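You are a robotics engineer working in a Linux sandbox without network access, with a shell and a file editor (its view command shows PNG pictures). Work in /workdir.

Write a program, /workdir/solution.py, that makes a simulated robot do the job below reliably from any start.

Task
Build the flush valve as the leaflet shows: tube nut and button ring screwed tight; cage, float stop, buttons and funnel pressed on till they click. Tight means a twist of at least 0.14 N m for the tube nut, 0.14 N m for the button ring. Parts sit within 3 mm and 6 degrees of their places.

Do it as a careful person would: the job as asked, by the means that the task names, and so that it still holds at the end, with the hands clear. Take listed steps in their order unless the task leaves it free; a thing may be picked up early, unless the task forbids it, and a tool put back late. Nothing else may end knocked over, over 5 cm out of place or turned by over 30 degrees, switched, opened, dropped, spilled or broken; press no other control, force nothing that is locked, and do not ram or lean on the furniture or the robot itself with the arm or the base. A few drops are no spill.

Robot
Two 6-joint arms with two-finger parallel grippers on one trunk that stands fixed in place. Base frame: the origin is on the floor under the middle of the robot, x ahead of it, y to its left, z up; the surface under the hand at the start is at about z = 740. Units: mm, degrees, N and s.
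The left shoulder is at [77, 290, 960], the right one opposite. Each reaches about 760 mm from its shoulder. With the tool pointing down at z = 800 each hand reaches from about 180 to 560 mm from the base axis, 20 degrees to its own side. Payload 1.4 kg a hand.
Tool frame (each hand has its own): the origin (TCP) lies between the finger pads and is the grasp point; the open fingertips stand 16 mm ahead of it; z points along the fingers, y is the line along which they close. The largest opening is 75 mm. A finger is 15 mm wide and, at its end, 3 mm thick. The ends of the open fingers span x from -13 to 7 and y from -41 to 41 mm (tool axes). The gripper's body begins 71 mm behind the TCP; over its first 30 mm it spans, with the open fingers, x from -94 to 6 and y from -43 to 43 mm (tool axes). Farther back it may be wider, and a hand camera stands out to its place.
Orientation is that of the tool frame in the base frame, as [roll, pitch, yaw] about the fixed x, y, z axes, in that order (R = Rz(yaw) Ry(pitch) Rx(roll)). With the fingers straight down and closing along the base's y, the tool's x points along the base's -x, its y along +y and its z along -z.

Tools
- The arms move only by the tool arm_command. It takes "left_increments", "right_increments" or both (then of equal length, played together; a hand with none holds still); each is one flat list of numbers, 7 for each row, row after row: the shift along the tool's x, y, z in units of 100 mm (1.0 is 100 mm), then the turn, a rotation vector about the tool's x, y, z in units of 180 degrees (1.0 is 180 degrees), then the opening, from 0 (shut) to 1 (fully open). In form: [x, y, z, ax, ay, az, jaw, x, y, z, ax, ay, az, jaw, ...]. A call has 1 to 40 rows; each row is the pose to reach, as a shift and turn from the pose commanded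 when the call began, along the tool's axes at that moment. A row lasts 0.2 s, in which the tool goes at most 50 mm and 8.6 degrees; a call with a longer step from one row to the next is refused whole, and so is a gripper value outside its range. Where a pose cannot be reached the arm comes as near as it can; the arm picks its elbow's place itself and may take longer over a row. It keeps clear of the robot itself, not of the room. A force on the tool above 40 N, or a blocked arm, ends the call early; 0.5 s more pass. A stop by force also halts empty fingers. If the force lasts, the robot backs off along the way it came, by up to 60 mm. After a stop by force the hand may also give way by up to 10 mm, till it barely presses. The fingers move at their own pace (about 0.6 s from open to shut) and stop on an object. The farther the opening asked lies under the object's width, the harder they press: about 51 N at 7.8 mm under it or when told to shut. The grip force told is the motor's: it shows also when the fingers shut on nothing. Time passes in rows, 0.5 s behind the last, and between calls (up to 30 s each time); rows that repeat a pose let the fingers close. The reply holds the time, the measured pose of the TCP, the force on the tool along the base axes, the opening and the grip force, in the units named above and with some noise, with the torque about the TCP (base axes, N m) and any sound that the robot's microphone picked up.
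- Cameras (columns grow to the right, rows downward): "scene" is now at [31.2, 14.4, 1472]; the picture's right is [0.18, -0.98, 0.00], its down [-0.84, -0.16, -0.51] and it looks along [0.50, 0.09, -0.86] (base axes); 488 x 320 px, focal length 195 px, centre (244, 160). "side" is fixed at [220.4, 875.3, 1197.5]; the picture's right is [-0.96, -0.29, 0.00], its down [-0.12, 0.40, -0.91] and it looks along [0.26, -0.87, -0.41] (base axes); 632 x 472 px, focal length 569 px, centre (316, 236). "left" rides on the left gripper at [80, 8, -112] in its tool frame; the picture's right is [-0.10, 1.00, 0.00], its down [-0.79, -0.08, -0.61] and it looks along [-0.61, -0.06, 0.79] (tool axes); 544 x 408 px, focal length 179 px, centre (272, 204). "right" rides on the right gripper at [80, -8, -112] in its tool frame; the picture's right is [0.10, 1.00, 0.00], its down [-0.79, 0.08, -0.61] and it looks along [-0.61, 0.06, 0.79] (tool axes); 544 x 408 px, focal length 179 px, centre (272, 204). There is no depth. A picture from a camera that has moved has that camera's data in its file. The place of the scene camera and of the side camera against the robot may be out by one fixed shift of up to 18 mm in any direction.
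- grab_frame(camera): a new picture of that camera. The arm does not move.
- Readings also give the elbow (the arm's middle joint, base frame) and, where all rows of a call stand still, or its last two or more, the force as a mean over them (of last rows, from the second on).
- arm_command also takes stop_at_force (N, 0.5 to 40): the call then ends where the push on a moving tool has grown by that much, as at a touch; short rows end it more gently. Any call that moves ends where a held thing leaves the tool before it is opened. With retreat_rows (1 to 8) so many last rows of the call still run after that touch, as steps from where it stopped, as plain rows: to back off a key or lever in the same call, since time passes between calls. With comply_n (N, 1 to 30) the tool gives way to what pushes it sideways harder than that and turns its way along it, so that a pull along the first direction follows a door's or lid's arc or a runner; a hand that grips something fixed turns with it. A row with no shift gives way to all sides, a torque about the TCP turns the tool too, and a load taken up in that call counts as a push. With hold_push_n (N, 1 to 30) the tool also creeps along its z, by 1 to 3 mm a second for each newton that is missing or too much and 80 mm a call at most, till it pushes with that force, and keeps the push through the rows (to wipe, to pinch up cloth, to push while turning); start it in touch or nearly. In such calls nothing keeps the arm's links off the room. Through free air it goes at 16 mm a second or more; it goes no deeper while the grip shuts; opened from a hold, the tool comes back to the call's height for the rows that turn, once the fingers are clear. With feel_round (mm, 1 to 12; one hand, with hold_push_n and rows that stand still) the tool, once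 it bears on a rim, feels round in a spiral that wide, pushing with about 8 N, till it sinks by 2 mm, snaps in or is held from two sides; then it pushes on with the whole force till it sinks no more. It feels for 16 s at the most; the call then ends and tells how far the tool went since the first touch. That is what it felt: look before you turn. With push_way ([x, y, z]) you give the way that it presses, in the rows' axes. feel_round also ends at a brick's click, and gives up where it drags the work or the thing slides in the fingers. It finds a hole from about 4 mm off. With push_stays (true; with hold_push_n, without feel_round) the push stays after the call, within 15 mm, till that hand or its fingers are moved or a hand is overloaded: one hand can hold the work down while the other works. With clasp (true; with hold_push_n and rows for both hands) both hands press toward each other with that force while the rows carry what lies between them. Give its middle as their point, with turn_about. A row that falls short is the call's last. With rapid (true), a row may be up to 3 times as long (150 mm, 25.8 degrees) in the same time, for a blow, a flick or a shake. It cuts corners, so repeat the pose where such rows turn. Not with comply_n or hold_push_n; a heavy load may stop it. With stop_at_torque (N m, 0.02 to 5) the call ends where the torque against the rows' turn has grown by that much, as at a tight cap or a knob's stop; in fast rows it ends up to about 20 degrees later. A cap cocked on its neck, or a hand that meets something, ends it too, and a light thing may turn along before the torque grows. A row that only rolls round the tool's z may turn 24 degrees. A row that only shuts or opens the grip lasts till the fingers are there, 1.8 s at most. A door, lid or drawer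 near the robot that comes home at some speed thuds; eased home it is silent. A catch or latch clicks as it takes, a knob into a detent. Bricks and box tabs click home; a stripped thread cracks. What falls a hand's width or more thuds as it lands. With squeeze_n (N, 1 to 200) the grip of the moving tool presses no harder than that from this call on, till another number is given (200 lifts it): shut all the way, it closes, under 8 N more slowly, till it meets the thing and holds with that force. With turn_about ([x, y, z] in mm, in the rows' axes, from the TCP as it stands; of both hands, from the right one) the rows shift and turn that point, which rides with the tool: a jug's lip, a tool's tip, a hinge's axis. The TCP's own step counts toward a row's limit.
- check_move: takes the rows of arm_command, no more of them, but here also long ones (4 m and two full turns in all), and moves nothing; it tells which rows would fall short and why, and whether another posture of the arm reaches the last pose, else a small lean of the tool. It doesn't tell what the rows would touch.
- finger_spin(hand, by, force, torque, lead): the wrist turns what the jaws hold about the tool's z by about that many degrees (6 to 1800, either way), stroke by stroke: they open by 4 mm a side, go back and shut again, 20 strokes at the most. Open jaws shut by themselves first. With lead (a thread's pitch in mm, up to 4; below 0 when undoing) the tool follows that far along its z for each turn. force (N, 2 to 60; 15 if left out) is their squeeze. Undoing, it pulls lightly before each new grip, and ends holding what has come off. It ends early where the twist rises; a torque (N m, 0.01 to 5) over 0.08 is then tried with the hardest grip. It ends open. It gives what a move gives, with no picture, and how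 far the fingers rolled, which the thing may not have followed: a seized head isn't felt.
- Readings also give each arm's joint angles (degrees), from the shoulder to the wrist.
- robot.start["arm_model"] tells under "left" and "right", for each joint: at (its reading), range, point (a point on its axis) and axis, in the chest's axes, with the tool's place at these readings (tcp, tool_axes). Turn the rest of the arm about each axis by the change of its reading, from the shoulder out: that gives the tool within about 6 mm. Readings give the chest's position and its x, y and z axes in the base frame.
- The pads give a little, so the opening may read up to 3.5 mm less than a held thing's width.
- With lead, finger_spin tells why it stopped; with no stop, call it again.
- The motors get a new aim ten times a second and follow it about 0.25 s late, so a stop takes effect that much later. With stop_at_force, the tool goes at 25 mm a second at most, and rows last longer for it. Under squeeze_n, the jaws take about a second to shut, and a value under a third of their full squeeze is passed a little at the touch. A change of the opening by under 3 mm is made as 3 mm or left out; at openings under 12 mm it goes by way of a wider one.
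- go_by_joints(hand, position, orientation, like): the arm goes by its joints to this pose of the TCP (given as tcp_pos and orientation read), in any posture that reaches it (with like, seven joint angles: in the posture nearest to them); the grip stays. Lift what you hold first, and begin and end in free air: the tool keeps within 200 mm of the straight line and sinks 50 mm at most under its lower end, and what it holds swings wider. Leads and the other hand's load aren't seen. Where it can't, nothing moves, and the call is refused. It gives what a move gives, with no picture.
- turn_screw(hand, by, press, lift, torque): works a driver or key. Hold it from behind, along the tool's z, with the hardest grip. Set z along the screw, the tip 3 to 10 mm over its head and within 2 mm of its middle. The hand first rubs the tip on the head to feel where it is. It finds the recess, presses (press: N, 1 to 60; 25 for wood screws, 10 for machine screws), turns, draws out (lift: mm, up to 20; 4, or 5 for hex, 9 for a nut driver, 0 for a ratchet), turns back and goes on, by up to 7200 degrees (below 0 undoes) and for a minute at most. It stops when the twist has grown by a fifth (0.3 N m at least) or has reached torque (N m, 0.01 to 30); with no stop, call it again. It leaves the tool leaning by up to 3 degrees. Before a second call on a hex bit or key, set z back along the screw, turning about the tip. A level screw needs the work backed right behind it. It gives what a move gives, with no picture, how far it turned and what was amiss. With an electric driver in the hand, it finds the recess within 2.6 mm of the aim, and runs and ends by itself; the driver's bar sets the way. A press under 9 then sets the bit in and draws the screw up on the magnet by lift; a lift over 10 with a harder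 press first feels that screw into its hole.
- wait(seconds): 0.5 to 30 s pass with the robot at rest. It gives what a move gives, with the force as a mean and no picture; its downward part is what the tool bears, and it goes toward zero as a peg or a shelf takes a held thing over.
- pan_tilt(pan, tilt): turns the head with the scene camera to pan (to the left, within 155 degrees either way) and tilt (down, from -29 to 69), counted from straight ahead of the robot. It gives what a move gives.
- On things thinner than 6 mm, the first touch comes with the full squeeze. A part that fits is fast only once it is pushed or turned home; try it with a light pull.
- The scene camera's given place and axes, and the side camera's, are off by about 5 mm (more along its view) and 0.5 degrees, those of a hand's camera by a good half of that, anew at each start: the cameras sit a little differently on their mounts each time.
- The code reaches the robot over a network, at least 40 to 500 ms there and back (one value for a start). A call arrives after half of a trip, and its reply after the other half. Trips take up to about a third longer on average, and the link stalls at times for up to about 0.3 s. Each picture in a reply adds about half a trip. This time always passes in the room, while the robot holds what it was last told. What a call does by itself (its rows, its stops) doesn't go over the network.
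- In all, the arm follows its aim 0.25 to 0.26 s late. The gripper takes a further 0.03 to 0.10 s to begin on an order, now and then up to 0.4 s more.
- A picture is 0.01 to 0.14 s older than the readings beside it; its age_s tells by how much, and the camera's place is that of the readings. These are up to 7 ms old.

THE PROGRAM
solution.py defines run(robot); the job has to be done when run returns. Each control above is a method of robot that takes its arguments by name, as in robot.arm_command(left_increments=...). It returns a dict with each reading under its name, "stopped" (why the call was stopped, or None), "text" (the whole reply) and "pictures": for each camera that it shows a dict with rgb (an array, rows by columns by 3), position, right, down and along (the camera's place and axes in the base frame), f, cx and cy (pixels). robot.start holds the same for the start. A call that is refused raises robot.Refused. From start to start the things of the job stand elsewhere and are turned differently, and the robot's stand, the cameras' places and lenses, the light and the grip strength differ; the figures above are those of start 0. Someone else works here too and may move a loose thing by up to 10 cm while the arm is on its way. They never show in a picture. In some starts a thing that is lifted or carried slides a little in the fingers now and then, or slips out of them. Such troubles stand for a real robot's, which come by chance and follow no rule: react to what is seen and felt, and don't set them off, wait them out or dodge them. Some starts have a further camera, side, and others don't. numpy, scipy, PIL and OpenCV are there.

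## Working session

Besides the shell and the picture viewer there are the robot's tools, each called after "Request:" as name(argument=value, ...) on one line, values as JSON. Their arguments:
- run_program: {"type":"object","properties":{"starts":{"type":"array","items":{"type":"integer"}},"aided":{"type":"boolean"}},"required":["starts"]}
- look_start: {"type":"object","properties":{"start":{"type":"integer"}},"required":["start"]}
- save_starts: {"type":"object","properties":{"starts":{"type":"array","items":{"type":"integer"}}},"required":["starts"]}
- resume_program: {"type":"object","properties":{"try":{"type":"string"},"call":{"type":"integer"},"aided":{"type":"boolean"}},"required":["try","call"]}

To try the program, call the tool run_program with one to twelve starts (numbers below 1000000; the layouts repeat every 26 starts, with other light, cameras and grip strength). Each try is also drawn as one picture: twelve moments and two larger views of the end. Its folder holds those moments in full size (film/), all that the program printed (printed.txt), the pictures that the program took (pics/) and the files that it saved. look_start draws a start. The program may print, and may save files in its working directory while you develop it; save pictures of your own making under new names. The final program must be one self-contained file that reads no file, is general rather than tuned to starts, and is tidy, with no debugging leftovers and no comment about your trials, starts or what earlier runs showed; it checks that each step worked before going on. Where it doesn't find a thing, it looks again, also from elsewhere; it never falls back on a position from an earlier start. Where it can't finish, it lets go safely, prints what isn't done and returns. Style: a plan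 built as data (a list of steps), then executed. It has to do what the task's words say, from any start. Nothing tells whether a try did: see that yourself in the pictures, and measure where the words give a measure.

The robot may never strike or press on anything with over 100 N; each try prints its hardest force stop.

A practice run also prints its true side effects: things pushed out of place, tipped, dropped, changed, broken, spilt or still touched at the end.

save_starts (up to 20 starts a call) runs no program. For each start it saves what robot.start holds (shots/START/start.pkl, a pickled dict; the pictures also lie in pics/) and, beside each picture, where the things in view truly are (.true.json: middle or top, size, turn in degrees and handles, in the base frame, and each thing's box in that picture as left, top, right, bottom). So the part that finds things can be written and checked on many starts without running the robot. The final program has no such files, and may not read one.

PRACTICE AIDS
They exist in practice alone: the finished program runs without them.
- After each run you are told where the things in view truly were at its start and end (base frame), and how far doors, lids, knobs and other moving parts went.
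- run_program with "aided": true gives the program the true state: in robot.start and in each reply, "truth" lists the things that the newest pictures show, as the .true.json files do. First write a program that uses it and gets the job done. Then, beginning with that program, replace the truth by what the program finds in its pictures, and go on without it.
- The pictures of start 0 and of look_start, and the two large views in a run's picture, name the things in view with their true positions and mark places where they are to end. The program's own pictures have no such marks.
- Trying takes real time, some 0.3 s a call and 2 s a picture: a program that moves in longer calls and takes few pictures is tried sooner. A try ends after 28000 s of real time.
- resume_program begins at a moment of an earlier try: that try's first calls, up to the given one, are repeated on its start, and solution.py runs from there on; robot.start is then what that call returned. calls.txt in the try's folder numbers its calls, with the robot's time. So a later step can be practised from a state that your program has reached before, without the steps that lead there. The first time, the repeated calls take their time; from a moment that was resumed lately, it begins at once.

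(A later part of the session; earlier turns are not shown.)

```bash
cd /workdir && ls && wc -l src/*.py && cat exp_survey.py && cat harness.py
```

```text
__pycache__
build.py
core.py
dv.py
ed.py
exp_all.py
exp_screw.py
exp_survey.py
fake.py
fit.pkl
fit.py
fit2.py
fk.sh
harness.py
kin_test.py
lg.sh
mont.py
ov.py
pics
runs
shots
solution.py
src
start0
t1.py
t10.py
t11.py
t12.py
t13.py
t14.py
t15.py
t16.py
t17.py
t18.py
t19.py
t2.py
t20.py
t3.py
t4.py
t5.py
t6.py
t7.py
t8.py
t9.py
tab.py
tfake.py
v
v1.py
v2.py
xerr.py
xerr2.py
xfing.py
xfit.py
xlib.py
xmod.py
xvis.py
   161 src/a_geo.py
   254 src/b_solid.py
   111 src/c_parts.py
   185 src/d_picture.py
   251 src/e_belief.py
   143 src/f_arms.py
   259 src/g_scene.py
   334 src/h_find.py
   245 src/i_skills.py
   315 src/j_build.py
  2258 total
import sys; sys.path.insert(0,'/workdir')
from harness import *
def run(robot):
    S=begin(robot); B=S.belief
    try:
        S.survey(); n=S.robot.n; S.search(); P('RESULT',report(S,number()%26),'calls',n,S.robot.n)
        for n in list(S.unproven): S.check_ends(n)
        P('RESULT',report(S,number()%26),S.robot.n); S.save('survey')
    except Exception: S.save('fail'); P(traceback.format_exc()); print(traceback.format_exc()[-200:])
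"""dev harness: logging, overlays, checkpoints"""
from dv import *
import traceback,functools,tab
KNOWN=tuple([h+'_'+k+':' for h in SIDE for k in 'tcp_pos,orientation,contact_force,mean force,ft_torque,opening,gripper_force,joint angles,elbow'.split(',')]+['time_s','chest ','head pan','stops so far'])
class Logged:
    def __init__(s,robot,n=0): s.r=robot; s.n=n; s.start=robot.start; s.Refused=robot.Refused; s.t=0; s.truth={}; s.last=robot.start
    def __getattr__(s,k):
        if k.startswith('__') or k=='r': raise AttributeError(k)
        f=getattr(s.r,k)
        def g(**a):
            s.n+=1; r=f(**a); s.t=r.get('time_s',s.t); s.last=r
            if r.get('truth'): s.truth={NAME.get(t['name'],t['name']):t for t in r['truth']}
            extra=[l for l in r['text'].split('\n') if l.strip() and not l.startswith(KNOWN) and 'joints allow' not in l and l!=r['stopped']]
            if k!='grab_frame':
                h='left' if 'left_increments' in a or a.get('hand')=='left' else 'right'
                o={x:y for x,y in a.items() if 'incr' not in x}
                P('    #%d %s %s rows %d'%(s.n,k[:3],h[0],len(a.get(h+'_increments',[]))//7),o or '',ns(r.get(h+'_tcp_pos'),1),'F',ns(r.get(h+'_mean force') or r.get(h+'_contact_force'),0),'M',ns(r.get(h+'_ft_torque'),2),'jaw',r.get(h+'_opening'),ns([r.get(h+'_gripper_force')],0),r['stopped'] or '',' | '.join(extra)[:250])
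            return r
        return g
LOG=[None,None]
def ns(v,d): return ' '.join('%.*f'%(d,x) for x in v)
def P(*a):
    if LOG[0] is None: LOG[0]=open('log.txt','w')
    print('%6.1f'%(LOG[1].t if LOG[1] else 0),*a,file=LOG[0],flush=True)
def short(v):
    if isinstance(v,np.ndarray) and v.shape==(4,4): return 'T(%.0f,%.0f,%.0f;yaw %.0f tilt %.0f)'%(*v[:3,3],bearing(v[:2,0]),tilt(v))
    if isinstance(v,Fit): return v.part
    if isinstance(v,Grasp): return 'G(h%g l%g)'%(v.height,v.lean)
    if isinstance(v,(tuple,list)): return '('+','.join(short(x) for x in v)[:150]+')'
    if callable(v) or isinstance(v,dict): return '.'
    if isinstance(v,float): return '%.2f'%v
    return str(v)
def traced(cls,names):
    for n in names:
        if not hasattr(cls,n): continue
        def mk(n,f):
            @functools.wraps(f)
            def g(self,*a,**k):
                t=time.process_time(); P('>',n,*map(short,a)); r=f(self,*a,**k)
                if r is not None or time.process_time()-t>3: P('<',n,short(r),'cpu %.1f'%(time.process_time()-t))
                return r
            return g
        setattr(cls,n,mk(n,getattr(cls,n)))
TOP=[c for c in vars(core).values() if isinstance(c,type) and issubclass(c,Scene)][-1]
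class Dev(TOP):
    focus=None
    def study(self,picture,hand,*doubts):
        t=time.process_time(); before=self.belief.copy(); R=super().study(picture,hand,*doubts); B=self.belief; n=self.robot.n
        os.makedirs('ov',exist_ok=True)
        P('  look',hand[0],'#%d'%n,' '.join('%s%s:%d'%(k[:2],k[-2:],100*q) for k,(e,q) in R.items()),'cpu %.1f'%(time.process_time()-t))
        f=doubts[0][0] if doubts else None
        f=self.focus.part if self.focus and (f=='foot' or f is None) else f
        if f in B:
            extra=''
            if self.focus and self.focus.part==f and norm(self.offset(self.focus)[:2,3])<15:
                O=self.offset(self.focus); extra='seat off %s tilt %s'%(O[:3,3].round(2),deg(O[:2,2]).round(1))
            if B.parent[f] in SIDE: extra+=' in hand %s'%B.local[f][:3,3].round(1)
            P('      ',f,short(B[f]),'moved',(B[f]-before[f])[:3,3].round(1) if f in before else '',extra,'| foot',short(B['foot']) if 'foot' in B else '')
        pickle.dump(dict(shot=dict(f=picture.focal,cx=picture.centre[0]+.5,cy=picture.centre[1]+.5,rgb=picture.rgb.astype(np.uint8),right=picture.stated[:3,0],down=picture.stated[:3,1],along=picture.stated[:3,2],position=picture.stated[:3,3]),
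            hand=hand,focus=f,before=small(before),after=small(B,0),doubts=doubts,openings={h:self.arms.opening(h) for h in SIDE},truth=self.robot.truth,rating={k:q for k,(e,q) in R.items()}),open('ov/%04d.pkl'%n,'wb'))
        return R
    def route(self,hand,goal):
        t=time.process_time(); r=super().route(hand,goal)
        if r is None: P('NOROUTE',hand,'start',why(self,hand,self.arms.joints(hand)),'goal',goal.round(),why(self,hand,goal))
        elif time.process_time()-t>2: P('slow route %.1f'%(time.process_time()-t),len(r))
        return r
    def save(self,tag):
        d={k:v for k,v in vars(self).items() if k not in('robot','arms')}; a={k:v for k,v in vars(self.arms).items() if k!='robot'}; a['reply']={k:v for k,v in a['reply'].items() if k!='pictures'}
        pickle.dump((d,a,self.robot.n),open('ck_%s.pkl'%tag.replace(' ','_'),'wb')); P('== checkpoint',tag,'call',self.robot.n)
def small(B,cov=1):
    B=B.copy(); B.cov=B.cov if cov else None; return B
traced(Dev,'mount twist hollowness check_ends free_hands attempt prepare lose lower put_aside fetch next_move pick put_down move travel watch bring_on press leave screw stroke choose_site close_on park survey search seize hold_foot regrip clear_away recover'.split())
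def begin(robot,ck=None):
    if ck:
        d,a,n=pickle.load(open(ck,'rb')); R=Logged(robot,n); LOG[1]=R; S=Dev.__new__(Dev); vars(S).update(d); S.robot=R; S.arms=Arms.__new__(Arms); vars(S.arms).update(a); S.arms.robot=R; return S
    R=Logged(robot); LOG[1]=R; return Dev(R)
def number(): return int(os.getcwd().split('start')[-1])
def quick_start(S,start):
    B=S.belief
    for n,t in tab.truth(start).items():
        if n in NAME: B.put(NAME[n],None,truepose(t),spread([1,1,.1],[.1,.1,1]) if t['tilt']<45 else spread([1,1,.5],[2,2,2]))
    for h in SIDE: P('cal',S.calibrate(h,Picture(S.robot.start['pictures'][h])))
    for h in SIDE: S.travel(h,PARK[h])
    S.robot.pan_tilt(pan=0,tilt=58)
    S.table,leaf,sc=find_furniture(S.frame('scene')); S.fixtures=[(WALLS,S.table),(LEAFLET_ROOM,leaf)]
    for h in SIDE:
        s=SIDE[h]
        for x,y,z,hd,ln in [(300,280,940,-10,0),(400,60,940,-10,25)]:
            S.travel(h,shift(x,y*s,z)@down(hd*s,ln)); pic=S.shoot(h); P('cal',S.calibrate(h,pic),B.local[h+' camera'][:3,3]); S.study(pic,h)
        S.park(h)
def why(S,hand,q):
    """gap per solid/obstacle"""
    q=np.atleast_2d(q); names=['tips','body','cam']+[n for n in S.parts() if S.root(n)==hand]+['upper','fore','wrist']
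    obs=list(zip(['wall','leaflet']+[n for n in S.parts() if not S.root(n)],S.standing()))+[('trunk',(TRUNK,np.eye(4)))]+[('other%d'%k,o) for k,o in enumerate(S.other_arm(hand))]
    out=[]
    for n,(s,T) in zip(names,S.arm_solids(hand,q)):
        for m,o in obs:
            if m=='trunk' and n in('upper','fore','wrist'): continue
            g=clearance(s,T,[o]).min()
            if g<19: out.append('%s-%s %.0f'%(n,m,g))
        if headroom(s,T).min()<19: out.append('%s-table %.0f'%(n,headroom(s,T).min()))
    return out
def report(S,start):
    B=S.belief; tr={NAME[n]:t for n,t in tab.truth(start).items() if n in NAME}
    A=np.array([carry(B[n],SHAPES[n].middle)[:2] for n in S.parts()]); Q=np.array([tr[n]['centre'][:2] for n in S.parts()])
    M=cv2.estimateAffinePartial2D(A,Q,method=cv2.LMEDS)[0]; E=norm(A@M[:,:2].T+M[:,2]-Q,axis=1); out=[]
    for n,e in zip(S.parts(),E):
        k=0 if n in KEYED else 2; a=truepose(tr[n])[:3,k]@B[n][:3,k]; a=deg(np.arccos(np.clip(abs(a) if n in REVERSIBLE and n not in KNOBS else a,-1,1)))
        if e>5 or a>12: out.append((n,int(e),int(a)))
    lf=tab.truth(start).get('leaflet'); L=M[:,:2]@carry(S.leaflet,LEAFLET.middle)[:2]+M[:,2]
    return 'WRONG %s missing %s yaw %.1f err %.1f leaflet %s'%(out,[n for n in SHAPES if n not in B],bearing(M[:,0]),E.mean(),(L-lf['centre'][:2]).round() if lf else '')
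import builtins
core.print=lambda *a: (P('PRINT',*a),builtins.print('%.0f'%LOG[1].t,*a))
_scan=Dev.scan
def scan(self,hand):
    _scan(self,hand); P('  unsure',' '.join('%s:%.1f%s'%(n,self.trust[n],'' if n in self.belief else 'X') for n in self.unsure()))
Dev.scan=scan
_ff=core.find_furniture
def ff(p): r=_ff(p); P('furniture',short(r)); return r
core.find_furniture=ff
```

```bash
cd /workdir && cat src/a_geo.py src/c_parts.py src/f_arms.py
```

```text
"""Builds the flush valve with two soft arms.

The hand cameras follow the edges of the parts.  One Kalman filter holds the poses of all parts and
the errors of both arms, so every picture also calibrates the arm that took it.  Grips, viewpoints and
paths are chosen by a search against a collision model.  PLAN lists the steps; run() executes them.
Units: mm, degrees (radians inside the filter), N.  Poses are 4 x 4 matrices.
"""
from contextlib import suppress
from copy import copy
from dataclasses import dataclass
from functools import cached_property, lru_cache
from itertools import islice

import cv2
import numpy as np
from scipy.spatial import ConvexHull
from scipy.spatial.transform import Rotation

cv2.setNumThreads(1)
rad, deg, norm = np.radians, np.degrees, np.linalg.norm
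TABLE = 739.8
SIDE = {'left': 1, 'right': -1}
OTHER = {'left': 'right', 'right': 'left'}


# ---------------------------------------------------------------- poses

def shift(x=0.0, y=0.0, z=0.0):
    x, y, z = np.broadcast_arrays(x, y, z)
    T = np.tile(np.eye(4), x.shape + (1, 1))
    T[..., 0, 3], T[..., 1, 3], T[..., 2, 3] = x, y, z
    return T


def turn(axis, angle):
    angle = rad(np.asarray(angle, float))
    i, j = {'x': (1, 2), 'y': (2, 0), 'z': (0, 1)}[axis]
    T = np.tile(np.eye(4), angle.shape + (1, 1))
    T[..., i, i] = T[..., j, j] = np.cos(angle)
    T[..., j, i], T[..., i, j] = np.sin(angle), -np.sin(angle)
    return T


def pose(R, p):
    T = np.eye(4)
    T[:3, :3], T[:3, 3] = R, p
    return T


def inv(T):
    out = np.array(T)
    out[..., :3, :3] = np.swapaxes(T[..., :3, :3], -1, -2)
    out[..., :3, 3:] = -out[..., :3, :3] @ T[..., :3, 3:]
    return out


def carry(T, points):
    """The points, given in the frame T, in the outer frame."""
    points = np.asarray(points, float)
    origin = T[..., :3, 3] if points.ndim == 1 or T.ndim == 2 else T[..., None, :3, 3]
    return points @ np.swapaxes(T[..., :3, :3], -1, -2) + origin


def exp(x):
    return pose(Rotation.from_rotvec(x[3:]).as_matrix(), x[:3])


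def log(T):
    return np.r_[T[:3, 3], Rotation.from_matrix(T[:3, :3]).as_rotvec()]


def adjoint(T):
    A = np.zeros((6, 6))
    A[:3, :3] = A[3:, 3:] = T[:3, :3]
    A[:3, 3:] = np.cross(T[:3, 3], T[:3, :3].T).T
    return A


def unit(v):
    return v / np.maximum(norm(v, axis=-1, keepdims=True), 1e-12)


def wrap(angle):
    return (angle + 180) % 360 - 180


def bearing(v):
    return deg(np.arctan2(v[..., 1], v[..., 0]))


def tilt(T):
    return deg(np.arccos(np.clip(T[..., 2, 2], -1, 1)))


def down(heading, lean):
    """Fingers down, the camera behind them as seen along the heading; a positive lean points them ahead."""
    return turn('z', heading) @ turn('y', 180 - np.asarray(lean, float))


def lifted(T, mm):
    """The tool moved upward, square to the line along which its fingers close."""
    up = unit([0, 0, 1] - T[..., 2:3, 1] * T[..., :3, 1])
    return shift(*np.moveaxis(mm * up, -1, 0)) @ T


def between(A, B, fractions):
    x = log(inv(A) @ B)
    return np.array([A @ exp(x * f) for f in fractions])


# ---------------------------------------------------------------- arms

JOINT_MIN = np.array([-148, -88, 22, -88, 2, -118.0])
JOINT_MAX = np.array([173, 118, 175, 88, 178, 118.0])
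UPPER_ARM, FOREARM, FOREARM_BEND = 264.0, np.hypot(245, 60), deg(np.arctan2(60, 245))
WRIST_TO_TOOL = np.array([44, 0, 166.3])


def shoulder(hand):
    return np.array([60, 300.0 * SIDE[hand], 960])


def links(hand, q):
    """The frames after each of the six joints; the last is the tool's."""
    s, q = SIDE[hand], np.moveaxis(np.asarray(q, float), -1, 0)
    a = shift(*shoulder(hand)) @ turn('z', -s * q[0])
    b = a @ shift(20) @ turn('y', q[1])
    c = b @ shift(z=UPPER_ARM) @ turn('y', q[2] - 90)
    d = c @ shift(245, 0, 60) @ turn('y', q[3] - 90)
    e = d @ shift(z=-74) @ turn('x', s * (q[4] - 90))
    return a, b, c, d, e, e @ down(s * q[5], 0) @ shift(*WRIST_TO_TOOL)


def joint_screws(hand, q):
    """Where the joints lie and the axes about which they turn."""
    s, frames = SIDE[hand], links(hand, q)
    a, b, c, d, e, _ = frames
    axes = [-s * a[..., :3, 2], b[..., :3, 1], c[..., :3, 1], d[..., :3, 1], s * e[..., :3, 0], s * e[..., :3, 2]]
    return np.stack([f[..., :3, 3] for f in (a, b, c, d, e, e)], -2), np.stack(axes, -2), frames[-1]


def joints_for(hand, T):
    """The joint angles that put the tool at T; the elbow is straight where T is out of reach."""
    s = SIDE[hand]
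    wrist = T[..., :3, 3] - T[..., :3, :3] @ WRIST_TO_TOOL - shoulder(hand)
    swing = bearing(wrist)
    M = turn('z', -swing) @ T @ turn('y', 180)
    pitch = np.arctan2(M[..., 0, 2], M[..., 2, 2])
    r = np.hypot(wrist[..., 0], wrist[..., 1]) - 20 + 74 * np.sin(pitch)
    z = wrist[..., 2] + 74 * np.cos(pitch)
    d = np.hypot(r, z)
    rise = np.arccos(np.clip((UPPER_ARM ** 2 + d * d - FOREARM ** 2) / (2 * UPPER_ARM * d), -1, 1))
    fold = np.arccos(np.clip((UPPER_ARM ** 2 + FOREARM ** 2 - d * d) / (2 * UPPER_ARM * FOREARM), -1, 1))
    q2, q3 = deg(np.arctan2(r, z) - rise), 180 - deg(fold) + FOREARM_BEND
    return np.stack([-s * swing, q2, q3, wrap(deg(pitch) + 180 - q2 - q3),
                     90 - s * deg(np.arcsin(np.clip(M[..., 1, 2], -1, 1))),
                     s * deg(np.arctan2(M[..., 1, 0], M[..., 1, 1]))], -1)


def joint_margin(q):
    return np.minimum(q - JOINT_MIN, JOINT_MAX - q).min(-1)


# ---------------------------------------------------------------- the parts

SOCKET_X, ROD_X, BLUE_X, GREEN_X = 64.0, -50.0, -9.8, 12.1


def peg(radius, low, high, bevel, x=0.0):
    return Lathe([(0, low), (radius, low), (radius, high - bevel), (radius - bevel, high), (0, high)], x)


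def knob(radius, height, bore):
    return Lathe([(0, 10), (bore, 10), (bore, 0.8), (bore + 0.8, 0), (radius, 0), (radius, height - 1.5),
                  (radius - 1.5, height), (0, height)])


SHAPES = {
    'foot': Solid(sleeve(36, 0, 0, 16), Lathe([(29.4, 16), (33, 16), (33, 24), (30.6, 24), (29.4, 22.8)]),
                  peg(5, 16, 72, 1.1), peg(8, 15.5, 50, 0.3, ROD_X), peg(4, 50, 100, 1, ROD_X),
                  Lathe([(13.2, 15.8), (16.5, 15.8), (16.5, 34), (14.1, 34), (13.2, 33)], SOCKET_X),
                  box((-65.7, -32), (-14.6, 14.6), (0.3, 15.3)), box((30, 82.9), (-18.7, 18.7), (0.3, 15.6))),
    'tube': Solid(sleeve(13, 9.2, 0, 134)),
    'nut': Solid(Lathe([(16.8, 0), (20.9, 0), (20.9, 15), (13.3, 15), (13.3, 10), (16.8, 10)])),
    'seal': Solid(Lathe([(5.3, 0), (23.9, 0), (23.9, 3.8), (9.5, 3.8), (9.5, 13.8), (5.3, 13.8)])),
    'piston': Solid(Lathe([(5.4, 0), (22, 0), (22, 3.9), (11, 3.9), (11, 66.5), (9.5, 68), (0, 68), (0, 60), (5.4, 60)])),
    'ring float': Solid(sleeve(21.9, 11.6, 0, 30)),
    'cage': Solid(sleeve(28.9, 26.5, 0, 9.7), sleeve(28.9, 26.5, 29.7, 99.8)),
    'side float': Solid(sleeve(14.8, 4.4, 0, 28)),
    'float stop': Solid(knob(7.9, 17.1, 4.2)),
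    'cover': Solid(Lathe([(0, 0), (24.3, 0), (25.2, 1), (25.2, 7.8), (28.9, 7.8), (28.9, 13.7), (21.9, 13.7), (21.9, 21.8),
                          (0, 21.8)]),
                   sleeve(18, 14.4, 7.9, 13.7, SOCKET_X), box((27, 48), (-7, 7), (8, 13.6)),
                   peg(3.45, 21.8, 30.8, 0.7, BLUE_X), peg(2.45, 21.8, 30.8, 0.7, GREEN_X)),
    'button ring': Solid(sleeve(27.9, 22.6, 0, 15)),
    'large button': Solid(knob(10.4, 19, 3.7)),
    'small button': Solid(knob(7.4, 19, 2.7)),
    'funnel': Solid(Lathe([(13.3, 0), (16.4, 0), (16.4, 14.8), (20.9, 26), (17.7, 26), (13.3, 14.8)])),
}
COLOUR = {'foot': 'grey', 'tube': 'white', 'nut': 'black', 'seal': 'red', 'piston': 'blue', 'ring float': 'yellow',
          'cage': 'white', 'side float': 'green', 'float stop': 'orange', 'cover': 'grey', 'button ring': 'chrome',
          'large button': 'chrome', 'small button': 'chrome', 'funnel': 'blue'}
KEYED = ('foot', 'cover')         # all other parts are round
KNOBS = ('float stop', 'large button', 'small button')
REVERSIBLE = ('tube', 'ring float', 'side float', 'button ring', *KNOBS)      # in outline, both ends look the same

# Where a part is gripped: height on its axis, width there, how far along the fingers the pads meet it,
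# and False if that grip serves only to move it over the table.
GRIPS = {'foot': [(50, 10, 4)], 'tube': [(108, 26, 7)], 'nut': [(9.5, 41.8, 9)], 'seal': [(10, 19, 11.5)],
         'piston': [(50, 22, 7)], 'ring float': [(19, 43.8, 7)], 'cage': [(82, 57.8, 4)],
         'side float': [(17, 29.6, 7)], 'float stop': [(10, 15.8, 10), (9, 15.8, 13)],
         'cover': [(18.5, 43.8, 12.5), (10.5, 57.8, 9, False)], 'button ring': [(9.5, 55.8, 10)],
         'large button': [(13, 20.8, 11.5)], 'small button': [(12.5, 14.8, 13)], 'funnel': [(25, 41.8, 7)]}
SQUEEZE = {'seal': 2.5}
LEANS, HEADINGS = np.arange(-180, 180, 5.0), np.arange(-180, 180, 15.0)
PAD_X = 1.5


@dataclass(frozen=True)
class Grasp:
    lean: float
    height: float
    width: float
    depth: float
    mounts: bool = True
    x: float = 0.0

    def tool(self, heading):
        """The tool's pose in the part's frame; leaning fingers sit higher, so that their corners reach no lower."""
        tips = np.array([(x - PAD_X, z - self.depth) for x, z, _ in FINGER[0][:3]])
        dip = (tips @ [np.sin(rad(self.lean)), np.cos(rad(self.lean))]).max() - tips[0, 1]
        raised = self.height + max(dip, 0) * (abs(self.lean) < 55)
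        return shift(self.x, 0, raised) @ down(heading, self.lean) @ shift(-PAD_X, 0, -self.depth)

    @property
    def pads(self):
        """Where in the tool's frame the pads meet the part."""
        return shift(PAD_X, 0, self.depth)

    def opening(self, spare):
        return min(round(self.width + 2 * spare), 75)


@lru_cache(maxsize=None)
def grasps(name):
    """The grasps of a part, and for each of them and each heading whether the open hand is clear of the part."""
    every, clear = [], []
    for grip in GRIPS[name]:
        here = [Grasp(lean, *grip) for lean in LEANS]
        poses = np.array([g.tool(HEADINGS if name in KEYED else HEADINGS[:1]) for g in here])
        tips, *rest = (clearance(solid, poses.reshape(-1, 4, 4), [(SHAPES[name], np.eye(4))]).reshape(len(here), -1)
                       for solid in gripper('left', here[0].opening(4)))
        every += here
        clear += list(np.broadcast_to((tips > 0.3) & (np.min(rest, axis=0) > 3), (len(here), len(HEADINGS))))
    return every, np.array(clear)


@lru_cache(maxsize=None)
def rests(name):
    """The poses in which a part can rest on the table with its middle over the origin; upright comes first."""
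    solid, found = SHAPES[name], [np.eye(4)]
    if name not in KEYED:
        r, z = np.vstack([piece.profile for piece in solid.pieces]).T
        hull = ConvexHull(np.c_[np.r_[r, -r], np.r_[z, z]])
        for (a, b), (nr, nz, _) in zip(hull.points[hull.simplices], hull.equations):
            if nr > -0.01 and nz > -0.99 and norm(b - a) > 11:
                found.append(turn('y', 180 - deg(np.arctan2(nr, nz))))
    return [shift(*-carry(R, solid.middle)[:2], TABLE - carry(R, solid.extremes)[:, 2].min()) @ R for R in found]


def lying(T):
    return 20 < tilt(T) < 160


# ---------------------------------------------------------------- moving the arms

COMPLIANCE = np.array([0.8, 0.82, 0.82, 2.9, 6.3, 6.3])      # degrees per N m
FRICTION = np.array([0.12, 0.25, 0.15, 0.2, 0.25, 0.18])      # degrees by which a joint trails its command
FULL_OPENING = 75.0


class Trouble(Exception):
    """A step went wrong in a way that another attempt may mend."""


class NoWay(Trouble):
    """No free path leads to where a hand should go."""


def ease(path, mm, degrees):
    """Where along a dense list of poses the rows fall (as fractional indices), starting and ending at half pace."""
    step = inv(path[:-1]) @ path[1:]
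    angle = deg(np.arccos(((np.trace(step, axis1=1, axis2=2) - 2) / 2).clip(-1, 1)))
    length = np.r_[0, np.maximum(norm(step[:, :3, 3], axis=1) / mm, angle / degrees).cumsum()]
    pace = np.r_[0.5, np.ones(max(int(np.ceil(length[-1] - 1)), 0)), 0.5] if length[-1] > 0.5 else np.ones(1)
    return np.interp(pace.cumsum() / pace.sum() * length[-1], length, np.arange(len(path)))


class Arms:
    """Sends rows, keeps track of the commanded poses and hands the readings to the belief."""

    def __init__(self, robot, belief):
        self.robot, self.belief, self.reply = robot, belief, robot.start
        self.aim = {hand: self.read_pose(hand) for hand in SIDE}
        self.jaw = {hand: min(self.opening(hand), FULL_OPENING) for hand in SIDE}
        self.sense = {hand: np.zeros(6) for hand in SIDE}      # the way that each joint has last turned
        self.bias = {hand: np.zeros(6) for hand in SIDE}       # command less reading, apart from friction and load
        self.loaded = dict.fromkeys(SIDE, False)
        self.heard = ''
        self.take(robot.start)

    def read_pose(self, hand):
        R = Rotation.from_euler('xyz', self.reply[hand + '_orientation'], degrees=True)
        return pose(R.as_matrix(), self.reply[hand + '_tcp_pos'])

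    def joints(self, hand):
        return self.belief.joints[hand]

    def opening(self, hand):
        return self.reply[hand + '_opening']

    def load(self, hand):
        """Force and torque on the tool."""
        force = self.reply.get(hand + '_mean force') or self.reply[hand + '_contact_force']
        return np.r_[force, self.reply[hand + '_ft_torque']]

    def take(self, reply):
        self.reply = reply
        self.heard += ''.join(line for line in reply['text'].splitlines() if line.startswith('heard'))
        for hand in SIDE:
            self.belief.read(hand, joints_for(hand, self.read_pose(hand)))

    def send(self, hand, joints, hold=1, **options):
        """Commands a list of joint angles, row by row; tells whether the arm was let run to the end."""
        poses = [self.aim[hand]]
        for T in links(hand, np.clip(joints, JOINT_MIN - 3, JOINT_MAX + 0.5))[-1]:
            x = log(inv(poses[-1]) @ T)
            count = int(max(norm(x[:3]) / 48, deg(norm(x[3:])) / 8.3)) + 1
            poses += list(between(poses[-1], T, np.arange(1, count + 1) / count))
        return self.play(hand, poses[1:] + poses[-1:] * hold, **options)

    def play(self, hand, poses, may_stop=False, **options):
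        for first in range(0, len(poses), 40):
            rows = [np.r_[log(inv(self.aim[hand]) @ T) / np.repeat([100, np.pi], 3), self.jaw[hand] / FULL_OPENING]
                    for T in poses[first:first + 40]]
            self.take(self.robot.arm_command(**{hand + '_increments': np.ravel(rows).tolist()}, **options))
            self.aim[hand] = poses[first + len(rows) - 1]
            if self.reply['stopped'] or 'as far as the arm can' in self.reply['text']:
                self.aim[hand], self.bias[hand], self.loaded[hand] = self.read_pose(hand), np.zeros(6), False
                self.sense[hand] = np.zeros(6)
                if self.reply['stopped'] and not may_stop:
                    raise Trouble(self.reply['stopped'])
                return False
        return True

    def commanded(self, hand):
        return joints_for(hand, self.aim[hand])

    def lead(self, hand, q):
        """The commands that take the joints through the readings q against their friction."""
        sense, now, rows = self.sense[hand], self.joints(hand), []
        if not self.loaded[hand]:
            self.bias[hand] = (self.commanded(hand) - now - FRICTION * sense).clip(-5, 5)
        for goal in q:
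            sense, now = sense + (np.sign(goal - now) - sense) * (1 - np.exp(-abs(goal - now) / 0.2)), goal
            rows.append(goal + self.bias[hand] + FRICTION * sense)
        self.sense[hand] = sense
        return np.array(rows)

    def sweep(self, hand, stations, mm):
        """Moves by the joints through free air."""
        self.sense[hand] = np.tanh(stations[-1] - ([self.joints(hand)] + stations)[-2])
        stations = [self.commanded(hand), *stations[:-1], stations[-1] + FRICTION * self.sense[hand]]
        rows = [a + (b - a) * at / 40 for a, b in zip(stations, stations[1:])
                for at in ease(links(hand, np.linspace(a, b, 41))[-1], mm, 7.5)]
        self.loaded[hand] = False
        if not self.send(hand, rows):
            raise NoWay('the %s hand falls short on its way' % hand)

    def yielding(self, hand, q, point, force):
        """How far the joints give when the hand exerts a force at a point of the tool."""
        points, axes, T = joint_screws(hand, q)
        return COMPLIANCE * (np.cross(axes, carry(T, point)[..., None, :] - points) @ force) / 1000

    def follow(self, hand, path, mm=12.0, degrees=7.0, hold=1, touch=False, **options):
        """Takes the true tool along a dense list of poses.

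        touch tells that the move may end against something, so that the next one begins by taking the load off.
        """
        at, q = ease(path, mm, degrees), self.belief.reach(hand, path)
        rows = self.lead(hand, np.stack([np.interp(at, np.arange(len(path)), column) for column in q.T], 1))
        self.loaded[hand] = touch
        return self.send(hand, rows, hold, **options)

    def line(self, hand, T, **options):
        """Takes the true tool straight to T."""
        return self.follow(hand, between(self.belief[hand], T, np.linspace(0, 1, 9)), **options)

    def bear(self, hand, q, point, forces, hold=2, **options):
        """Pushes down at a point of the tool with these forces in turn; at the commands q the hand would just touch."""
        self.loaded[hand] = True
        rows = q + np.reshape(forces, (-1, 1)) * self.yielding(hand, q, point, [0, 0, -1])
        return self.send(hand, rows, hold, **options)

    def grip(self, hand, opening, squeeze=200):
        self.jaw[hand] = float(np.clip(opening, 0, FULL_OPENING))
        self.play(hand, [self.aim[hand]], squeeze_n=squeeze)

    def steady_load(self, hand, count):
        """The mean of so many readings of force and torque."""
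        loads = [self.load(hand)]
        for _ in range(count - 1):
            self.take(self.robot.wait(seconds=0.5))
            loads.append(self.load(hand))
        return np.mean(loads, axis=0)
```

```bash
cd /workdir && cat src/g_scene.py
```

```text
# ---------------------------------------------------------------- the scene

def best_first(merit):
    order = np.argsort(-merit, axis=None)
    return order[np.isfinite(merit.flat[order])]


class Scene:
    """What stands where, and the moves and views that this leaves free."""

    def __init__(self, robot):
        self.robot = robot
        self.belief = Belief([*SHAPES, 'left camera', 'right camera', 'head'])
        self.arms = Arms(robot, self.belief)
        self.fixtures, self.table, self.leaflet, self.site = [], None, None, None
        self.held = {}          # hand: the part that it grips, and the grasp
        self.random = np.random.default_rng(0)
        self.mounts = {hand: inv(self.arms.read_pose(hand)) @ Picture(robot.start['pictures'][hand]).stated
                       for hand in SIDE}
        for hand, mount in self.mounts.items():
            self.belief.put(hand + ' camera', hand, mount, spread([2, 2, 5], 0.3), mount)

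    def parts(self):
        return [name for name in SHAPES if name in self.belief]

    def root(self, name):
        """The hand that carries a part, or None."""
        while name not in (None, *SIDE):
            name = self.belief.parent[name]
        return name

    def arm_solids(self, hand, q, opening=None):
        """The solids of an arm and their poses at the readings q; with an opening given, of the empty hand."""
        belief = self.belief
        frames = [belief.base(hand) @ T for T in links(hand, q + belief.bend(hand, q))]
        held = [(SHAPES[name], frames[-1] @ inv(belief[hand]) @ belief[name])
                for name in self.parts() if self.root(name) == hand and opening is None]
        solids = gripper(hand, opening or round(self.arms.opening(hand)))
        return [(solid, frames[-1]) for solid in solids] + held + [(solid, frames[k]) for k, solid in ARM_LINKS]

    def other_arm(self, hand):
        return self.arm_solids(OTHER[hand], self.arms.joints(OTHER[hand]))

    def standing(self, but=()):
        return self.fixtures + [(SHAPES[name], self.belief[name]) for name in self.parts()
                                if name not in but and not self.root(name)]

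    def room(self, hand, q, obstacles, opening=None, arm=None):
        """The gap that the arm keeps at each of the readings q; arm is the other arm's solids.

        With an opening given the hand is at work, and its fingertips may come closer than the rest.
        """
        solids, least = self.arm_solids(hand, q, opening), np.full(len(q), FAR)
        for k, (solid, poses) in enumerate(solids):
            near = obstacles + [(TRUNK, np.eye(4))] * (k < len(solids) - len(ARM_LINKS))
            gaps = np.minimum(clearance(solid, poses, near), headroom(solid, poses))
            least = np.minimum(least, 3 * gaps + 1.5 if opening and k == 0 else gaps)
            if arm:
                least = np.minimum(least, clearance(solid, poses, arm, ARM_MARGIN))
        return least

    def ease_of(self, hand, poses, obstacles, opening, rise, strict=True, arm=None):
        """How comfortably the hand works at each pose and up to rise mm above it; -inf where it can't."""
        merit, flat = np.full(poses.shape[:-2], -np.inf), poses.reshape(-1, 4, 4)
        k = np.flatnonzero((flat[:, 2, 2] < 0.1) & (abs(flat[:, 2, 1]) < 0.55))
        q, raised = self.belief.reach(hand, flat[k]), self.belief.reach(hand, lifted(flat[k], rise))
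        margin = np.minimum(joint_margin(q), joint_margin(raised))
        margin[abs(q - raised).max(1) > 60] = 0
        keep = (margin > (7 if strict else 1)) & np.all([headroom(solid, flat[k]) > 0.5 for solid in gripper(hand, opening)], axis=0)
        k, margin = k[keep], margin[keep]
        gap = self.room(hand, q[keep], obstacles, opening, self.other_arm(hand) if self.busy(OTHER[hand]) else arm)
        slant = ((180 - tilt(flat[k])) / 40) ** 2 + 4 * abs(flat[k, 2, 1])
        merit.flat[k] = np.where(gap > (3 if strict else 0.5), -12 / gap.clip(0.5, 15) - 12 / margin.clip(1, 30) - slant, -np.inf)
        return merit

    def grasp_merits(self, hand, name, T, spare, rise, obstacles, strict):
        """Rates every grasp and heading for the part at T."""
        every, clear = grasps(name)
        merit = np.full(clear.shape, -np.inf)
        for width in {g.width for g in every}:
            rows = [k for k, g in enumerate(every) if g.width == width and clear[k].any()]
            poses = T @ np.array([every[k].tool(HEADINGS) for k in rows])
            usable = clear[rows]
            rated = np.full(usable.shape, -np.inf)
            rated[usable] = self.ease_of(hand, poses[usable], obstacles, every[rows[0]].opening(spare), rise, strict)
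            merit[rows] = rated
        return merit

    def route(self, hand, goal):
        """Joint stations that lead to the goal in free air, or None; it climbs from both ends till they can be joined."""
        belief, obstacles, arm = self.belief, self.standing(), self.other_arm(hand)
        ends = np.array([self.arms.joints(hand), goal])
        gaps, places, known = self.room(hand, ends, obstacles, arm=arm), belief.tool(hand, ends)[:, :3, 3], {}

        def free(a, b, margin):
            key = a.tobytes() + b.tobytes(), margin
            if key not in known:
                q = np.linspace(a, b, int(abs(b - a).max() / 2.5) + 3)
                away = norm(belief.tool(hand, q)[:, None, :3, 3] - places, axis=2)
                wanted = np.minimum(margin, (gaps - 1.5 + margin / 150 * away).min(1))
                known[key] = (self.room(hand, q, obstacles, arm=arm) >= wanted).all()
            return known[key]

        def climb(q, margin, jitter):
            chain = [q]
            for rise in (30, 50, 60, 70):
                T = belief.tool(hand, chain[-1])
                steps = np.r_[[belief.reach(hand, shift(z=rise) @ T)], chain[-1] + self.random.normal(0, jitter, (40, 6))]
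                steps = steps.clip(JOINT_MIN + 3, JOINT_MAX - 3)
                gain = (belief.tool(hand, steps)[:, 2, 3] - T[2, 3]).clip(None, rise)
                merit = gain + 2 * self.room(hand, steps, obstacles, arm=arm) - norm(steps - chain[-1], axis=1) / 4
                chain += list(islice((q for q in steps[best_first(merit)[:6]] if free(chain[-1], q, margin)), 1))
            return chain

        if gaps[1] < 0:
            return None
        if free(*ends, 18):
            return [goal]
        for margin, jitter in ((18, 4), (18, 8), (18, 14), (14, 20), (12, 8), (12, 14), (10, 25), (10, 25)):
            out, back = (climb(q, margin, jitter) for q in ends)
            for i, j in sorted(np.ndindex(len(out), len(back)), key=sum):
                if free(out[i], back[j], margin):
                    way = out[:i + 1] + back[j::-1]
                    for k in range(len(way) - 2, 0, -1):
                        if free(way[k - 1], way[k + 1], margin):
                            del way[k]
                    return way[1:]
        return None

    def above(self, hand, T):
        """The lowest pose straight over T at which the hand has room to swing, or else the roomiest."""
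        poses = shift(z=np.arange(0, 200, 15)) @ T
        q = self.belief.reach(hand, poses)
        gaps = self.room(hand, q, self.standing(), arm=self.other_arm(hand))
        passable = np.logical_and.accumulate((joint_margin(q) > 2) & (gaps > gaps[0] - 1.5))
        return poses[np.argmax(passable * gaps.clip(0, 14))]

    def travel(self, hand, T, mm=42.0):
        """Takes the hand to T through free air, and the other hand out of its way if need be."""
        arms, belief = self.arms, self.belief
        first, last = self.above(hand, belief[hand]), self.above(hand, T)
        if first[2, 3] > belief[hand][2, 3] + 1:
            arms.line(hand, first, mm=25, hold=0)
        way = self.route(hand, belief.reach(hand, last))
        if way is None and not self.busy(OTHER[hand]) and not self.parked(OTHER[hand]) and T is not PARK[hand]:
            self.park(OTHER[hand])
            way = self.route(hand, belief.reach(hand, last))
        if way is None:
            raise NoWay('no free way for the %s hand' % hand)
        arms.sweep(hand, way, mm)
        if last[2, 3] > T[2, 3] + 1:
            arms.line(hand, T, mm=20)

    def busy(self, hand):
        return hand in self.held

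    def parked(self, hand):
        return norm((self.belief[hand] - PARK[hand])[:3, 3]) < 50

    def park(self, hand):
        if not self.parked(hand) and not self.busy(hand):
            self.travel(hand, PARK[hand])

    def make_way(self, hand, poses, opening=None):
        """Parks the other hand if it is near where this one is going to work."""
        solids = self.arm_solids(hand, self.belief.reach(hand, np.array(poses)), opening)
        if min(clearance(solid, T, self.other_arm(hand), ARM_MARGIN).min() for solid, T in solids) < 18:
            self.park(OTHER[hand])

    def views(self, hand, point, merit, distances=(130, 170, 220), but=(), arm=None):
        """The poses from which the hand's camera sees the point, best first; merit rates the directions to the camera."""
        mount = self.belief.local[hand + ' camera']
        rays = np.array([(turn('y', -a) @ turn('x', b))[:3, 2]
                         for a, b in ((14, -28), (14, 28), (33, -38), (33, 38), (0, -40), (0, 40))])
        spots = mount[:3, 3] + np.multiply.outer(distances, rays).reshape(-1, 3)
        heading, lean = np.mgrid[-180:180:15, -25:81:13].reshape(2, -1)
        poses = (shift(*point) @ down(heading, lean)[:, None] @ shift(*-spots.T)).reshape(-1, 4, 4)
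        poses = np.r_[poses, [self.belief[hand]]]
        q = self.belief.reach(hand, poses)
        eyes, seen = carry(poses, mount[:3, 3]), carry(inv(poses @ mount), point)
        score = merit(unit(eyes - point)) - np.log(seen[:, 2].clip(1)) - norm(q - self.arms.joints(hand), axis=1) / 400
        score[-1] += 0.3 if (abs(seen[-1, :2]) / [0.9, 0.6] < seen[-1, 2]).all() else -np.inf
        keep = (joint_margin(q) > 6) & np.isfinite(score) & (abs(q[:, 0]) < 100)
        arm = self.other_arm(hand) if arm is None else arm
        for solid, T in self.standing(but) + arm[1:2]:
            if solid.distance(carry(inv(T), point)) > 0:
                keep[keep] = ~solid.hides(carry(inv(T), eyes[keep]), carry(inv(T), point))
        keep[-1] &= not any(solid.hides(mount[None, :3, 3], carry(inv(poses[-1]), point))[0]
                            for solid, _ in self.arm_solids(hand, q[-1])[:2])
        order = best_first(np.where(keep, score, -np.inf))
        for first in range(0, len(order), 60):
            batch = order[first:first + 60]
            yield from poses[batch[self.room(hand, q[batch], self.standing(), arm=arm) > 15]][::4]

    def go_and_see(self, hand, point, merit, **options):
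        """Takes the hand to the best view of the point that it can get to; tells whether there was one."""
        for T in islice(self.views(hand, point, merit, **options), 3):
            try:
                if norm(log(inv(T) @ self.belief[hand])) > 1e-3:
                    self.travel(hand, T)
                return True
            except NoWay:
                continue
        return False

    def frame(self, camera):
        return Picture(self.robot.grab_frame(camera=camera)['pictures'][camera])

    def shoot(self, hand):
        """A picture taken with the arm at rest; the camera's stated place tells where the arm has crept to."""
        for _ in range(4):
            picture, before = self.frame(hand), self.belief[hand]
            self.belief.read(hand, joints_for(hand, picture.stated @ inv(self.mounts[hand])))
            if norm((self.belief[hand] - before)[:3, 3]) < 0.7:
                break
        return picture

    def look(self, hand, *doubts):
        """Takes a picture and fits the belief to it; returns how well it bears out each part in view."""
        return self.study(self.shoot(hand), hand, *doubts)

    def study(self, picture, hand, *doubts):
        """For doubts, each a part and a spread, it also tries whether these parts have moved by so much."""
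        solids = {name: (SHAPES[name], COLOUR[name]) for name in self.parts()}
        own, other = gripper(hand, round(self.arms.opening(hand)))[:2], self.other_arm(hand)
        other = other[:3] + other[-len(ARM_LINKS):]

        @lru_cache(maxsize=1)
        def placed(belief):
            return {name: (SHAPES[name], belief[name]) for name in solids}, [(solid, belief[hand]) for solid in own]

        def screens(belief, name):
            parts, fingers = placed(belief)
            return [v for n, v in parts.items() if n != name] + fingers + other

        belief, rating = align(self.belief, picture, hand + ' camera', solids, screens)
        doubts = [doubt for doubt in doubts if doubt[0] in rating and rating[doubt[0]][1] < 0.7]
        if doubts:
            loose = self.belief.copy()
            for doubt in doubts:
                loose.loosen(*doubt)
            loose, second = align(loose, picture, hand + ' camera', solids, screens)
            if any(second[name][1] > max(rating[name][1] + 0.12, FAIR) for name, *_ in doubts if name in second):
                belief, rating = loose, second
        self.belief.become(belief)
        return rating

    def calibrate(self, hand, picture):
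        """Fits the camera's place on the hand to the outline of the empty fingers."""
        fingers = {hand: (Fingers(self.arms.opening(hand)), 'dark')}
        belief, rating = align(self.belief, picture, hand + ' camera', fingers, lambda *_: [])
        if rating[hand][1] > 0.7:
            self.belief.become(belief)
        return rating[hand][1] > 0.7


PARK = {hand: shift(200, 450 * side, 1000) @ down(20 * side, 0) for hand, side in SIDE.items()}
```

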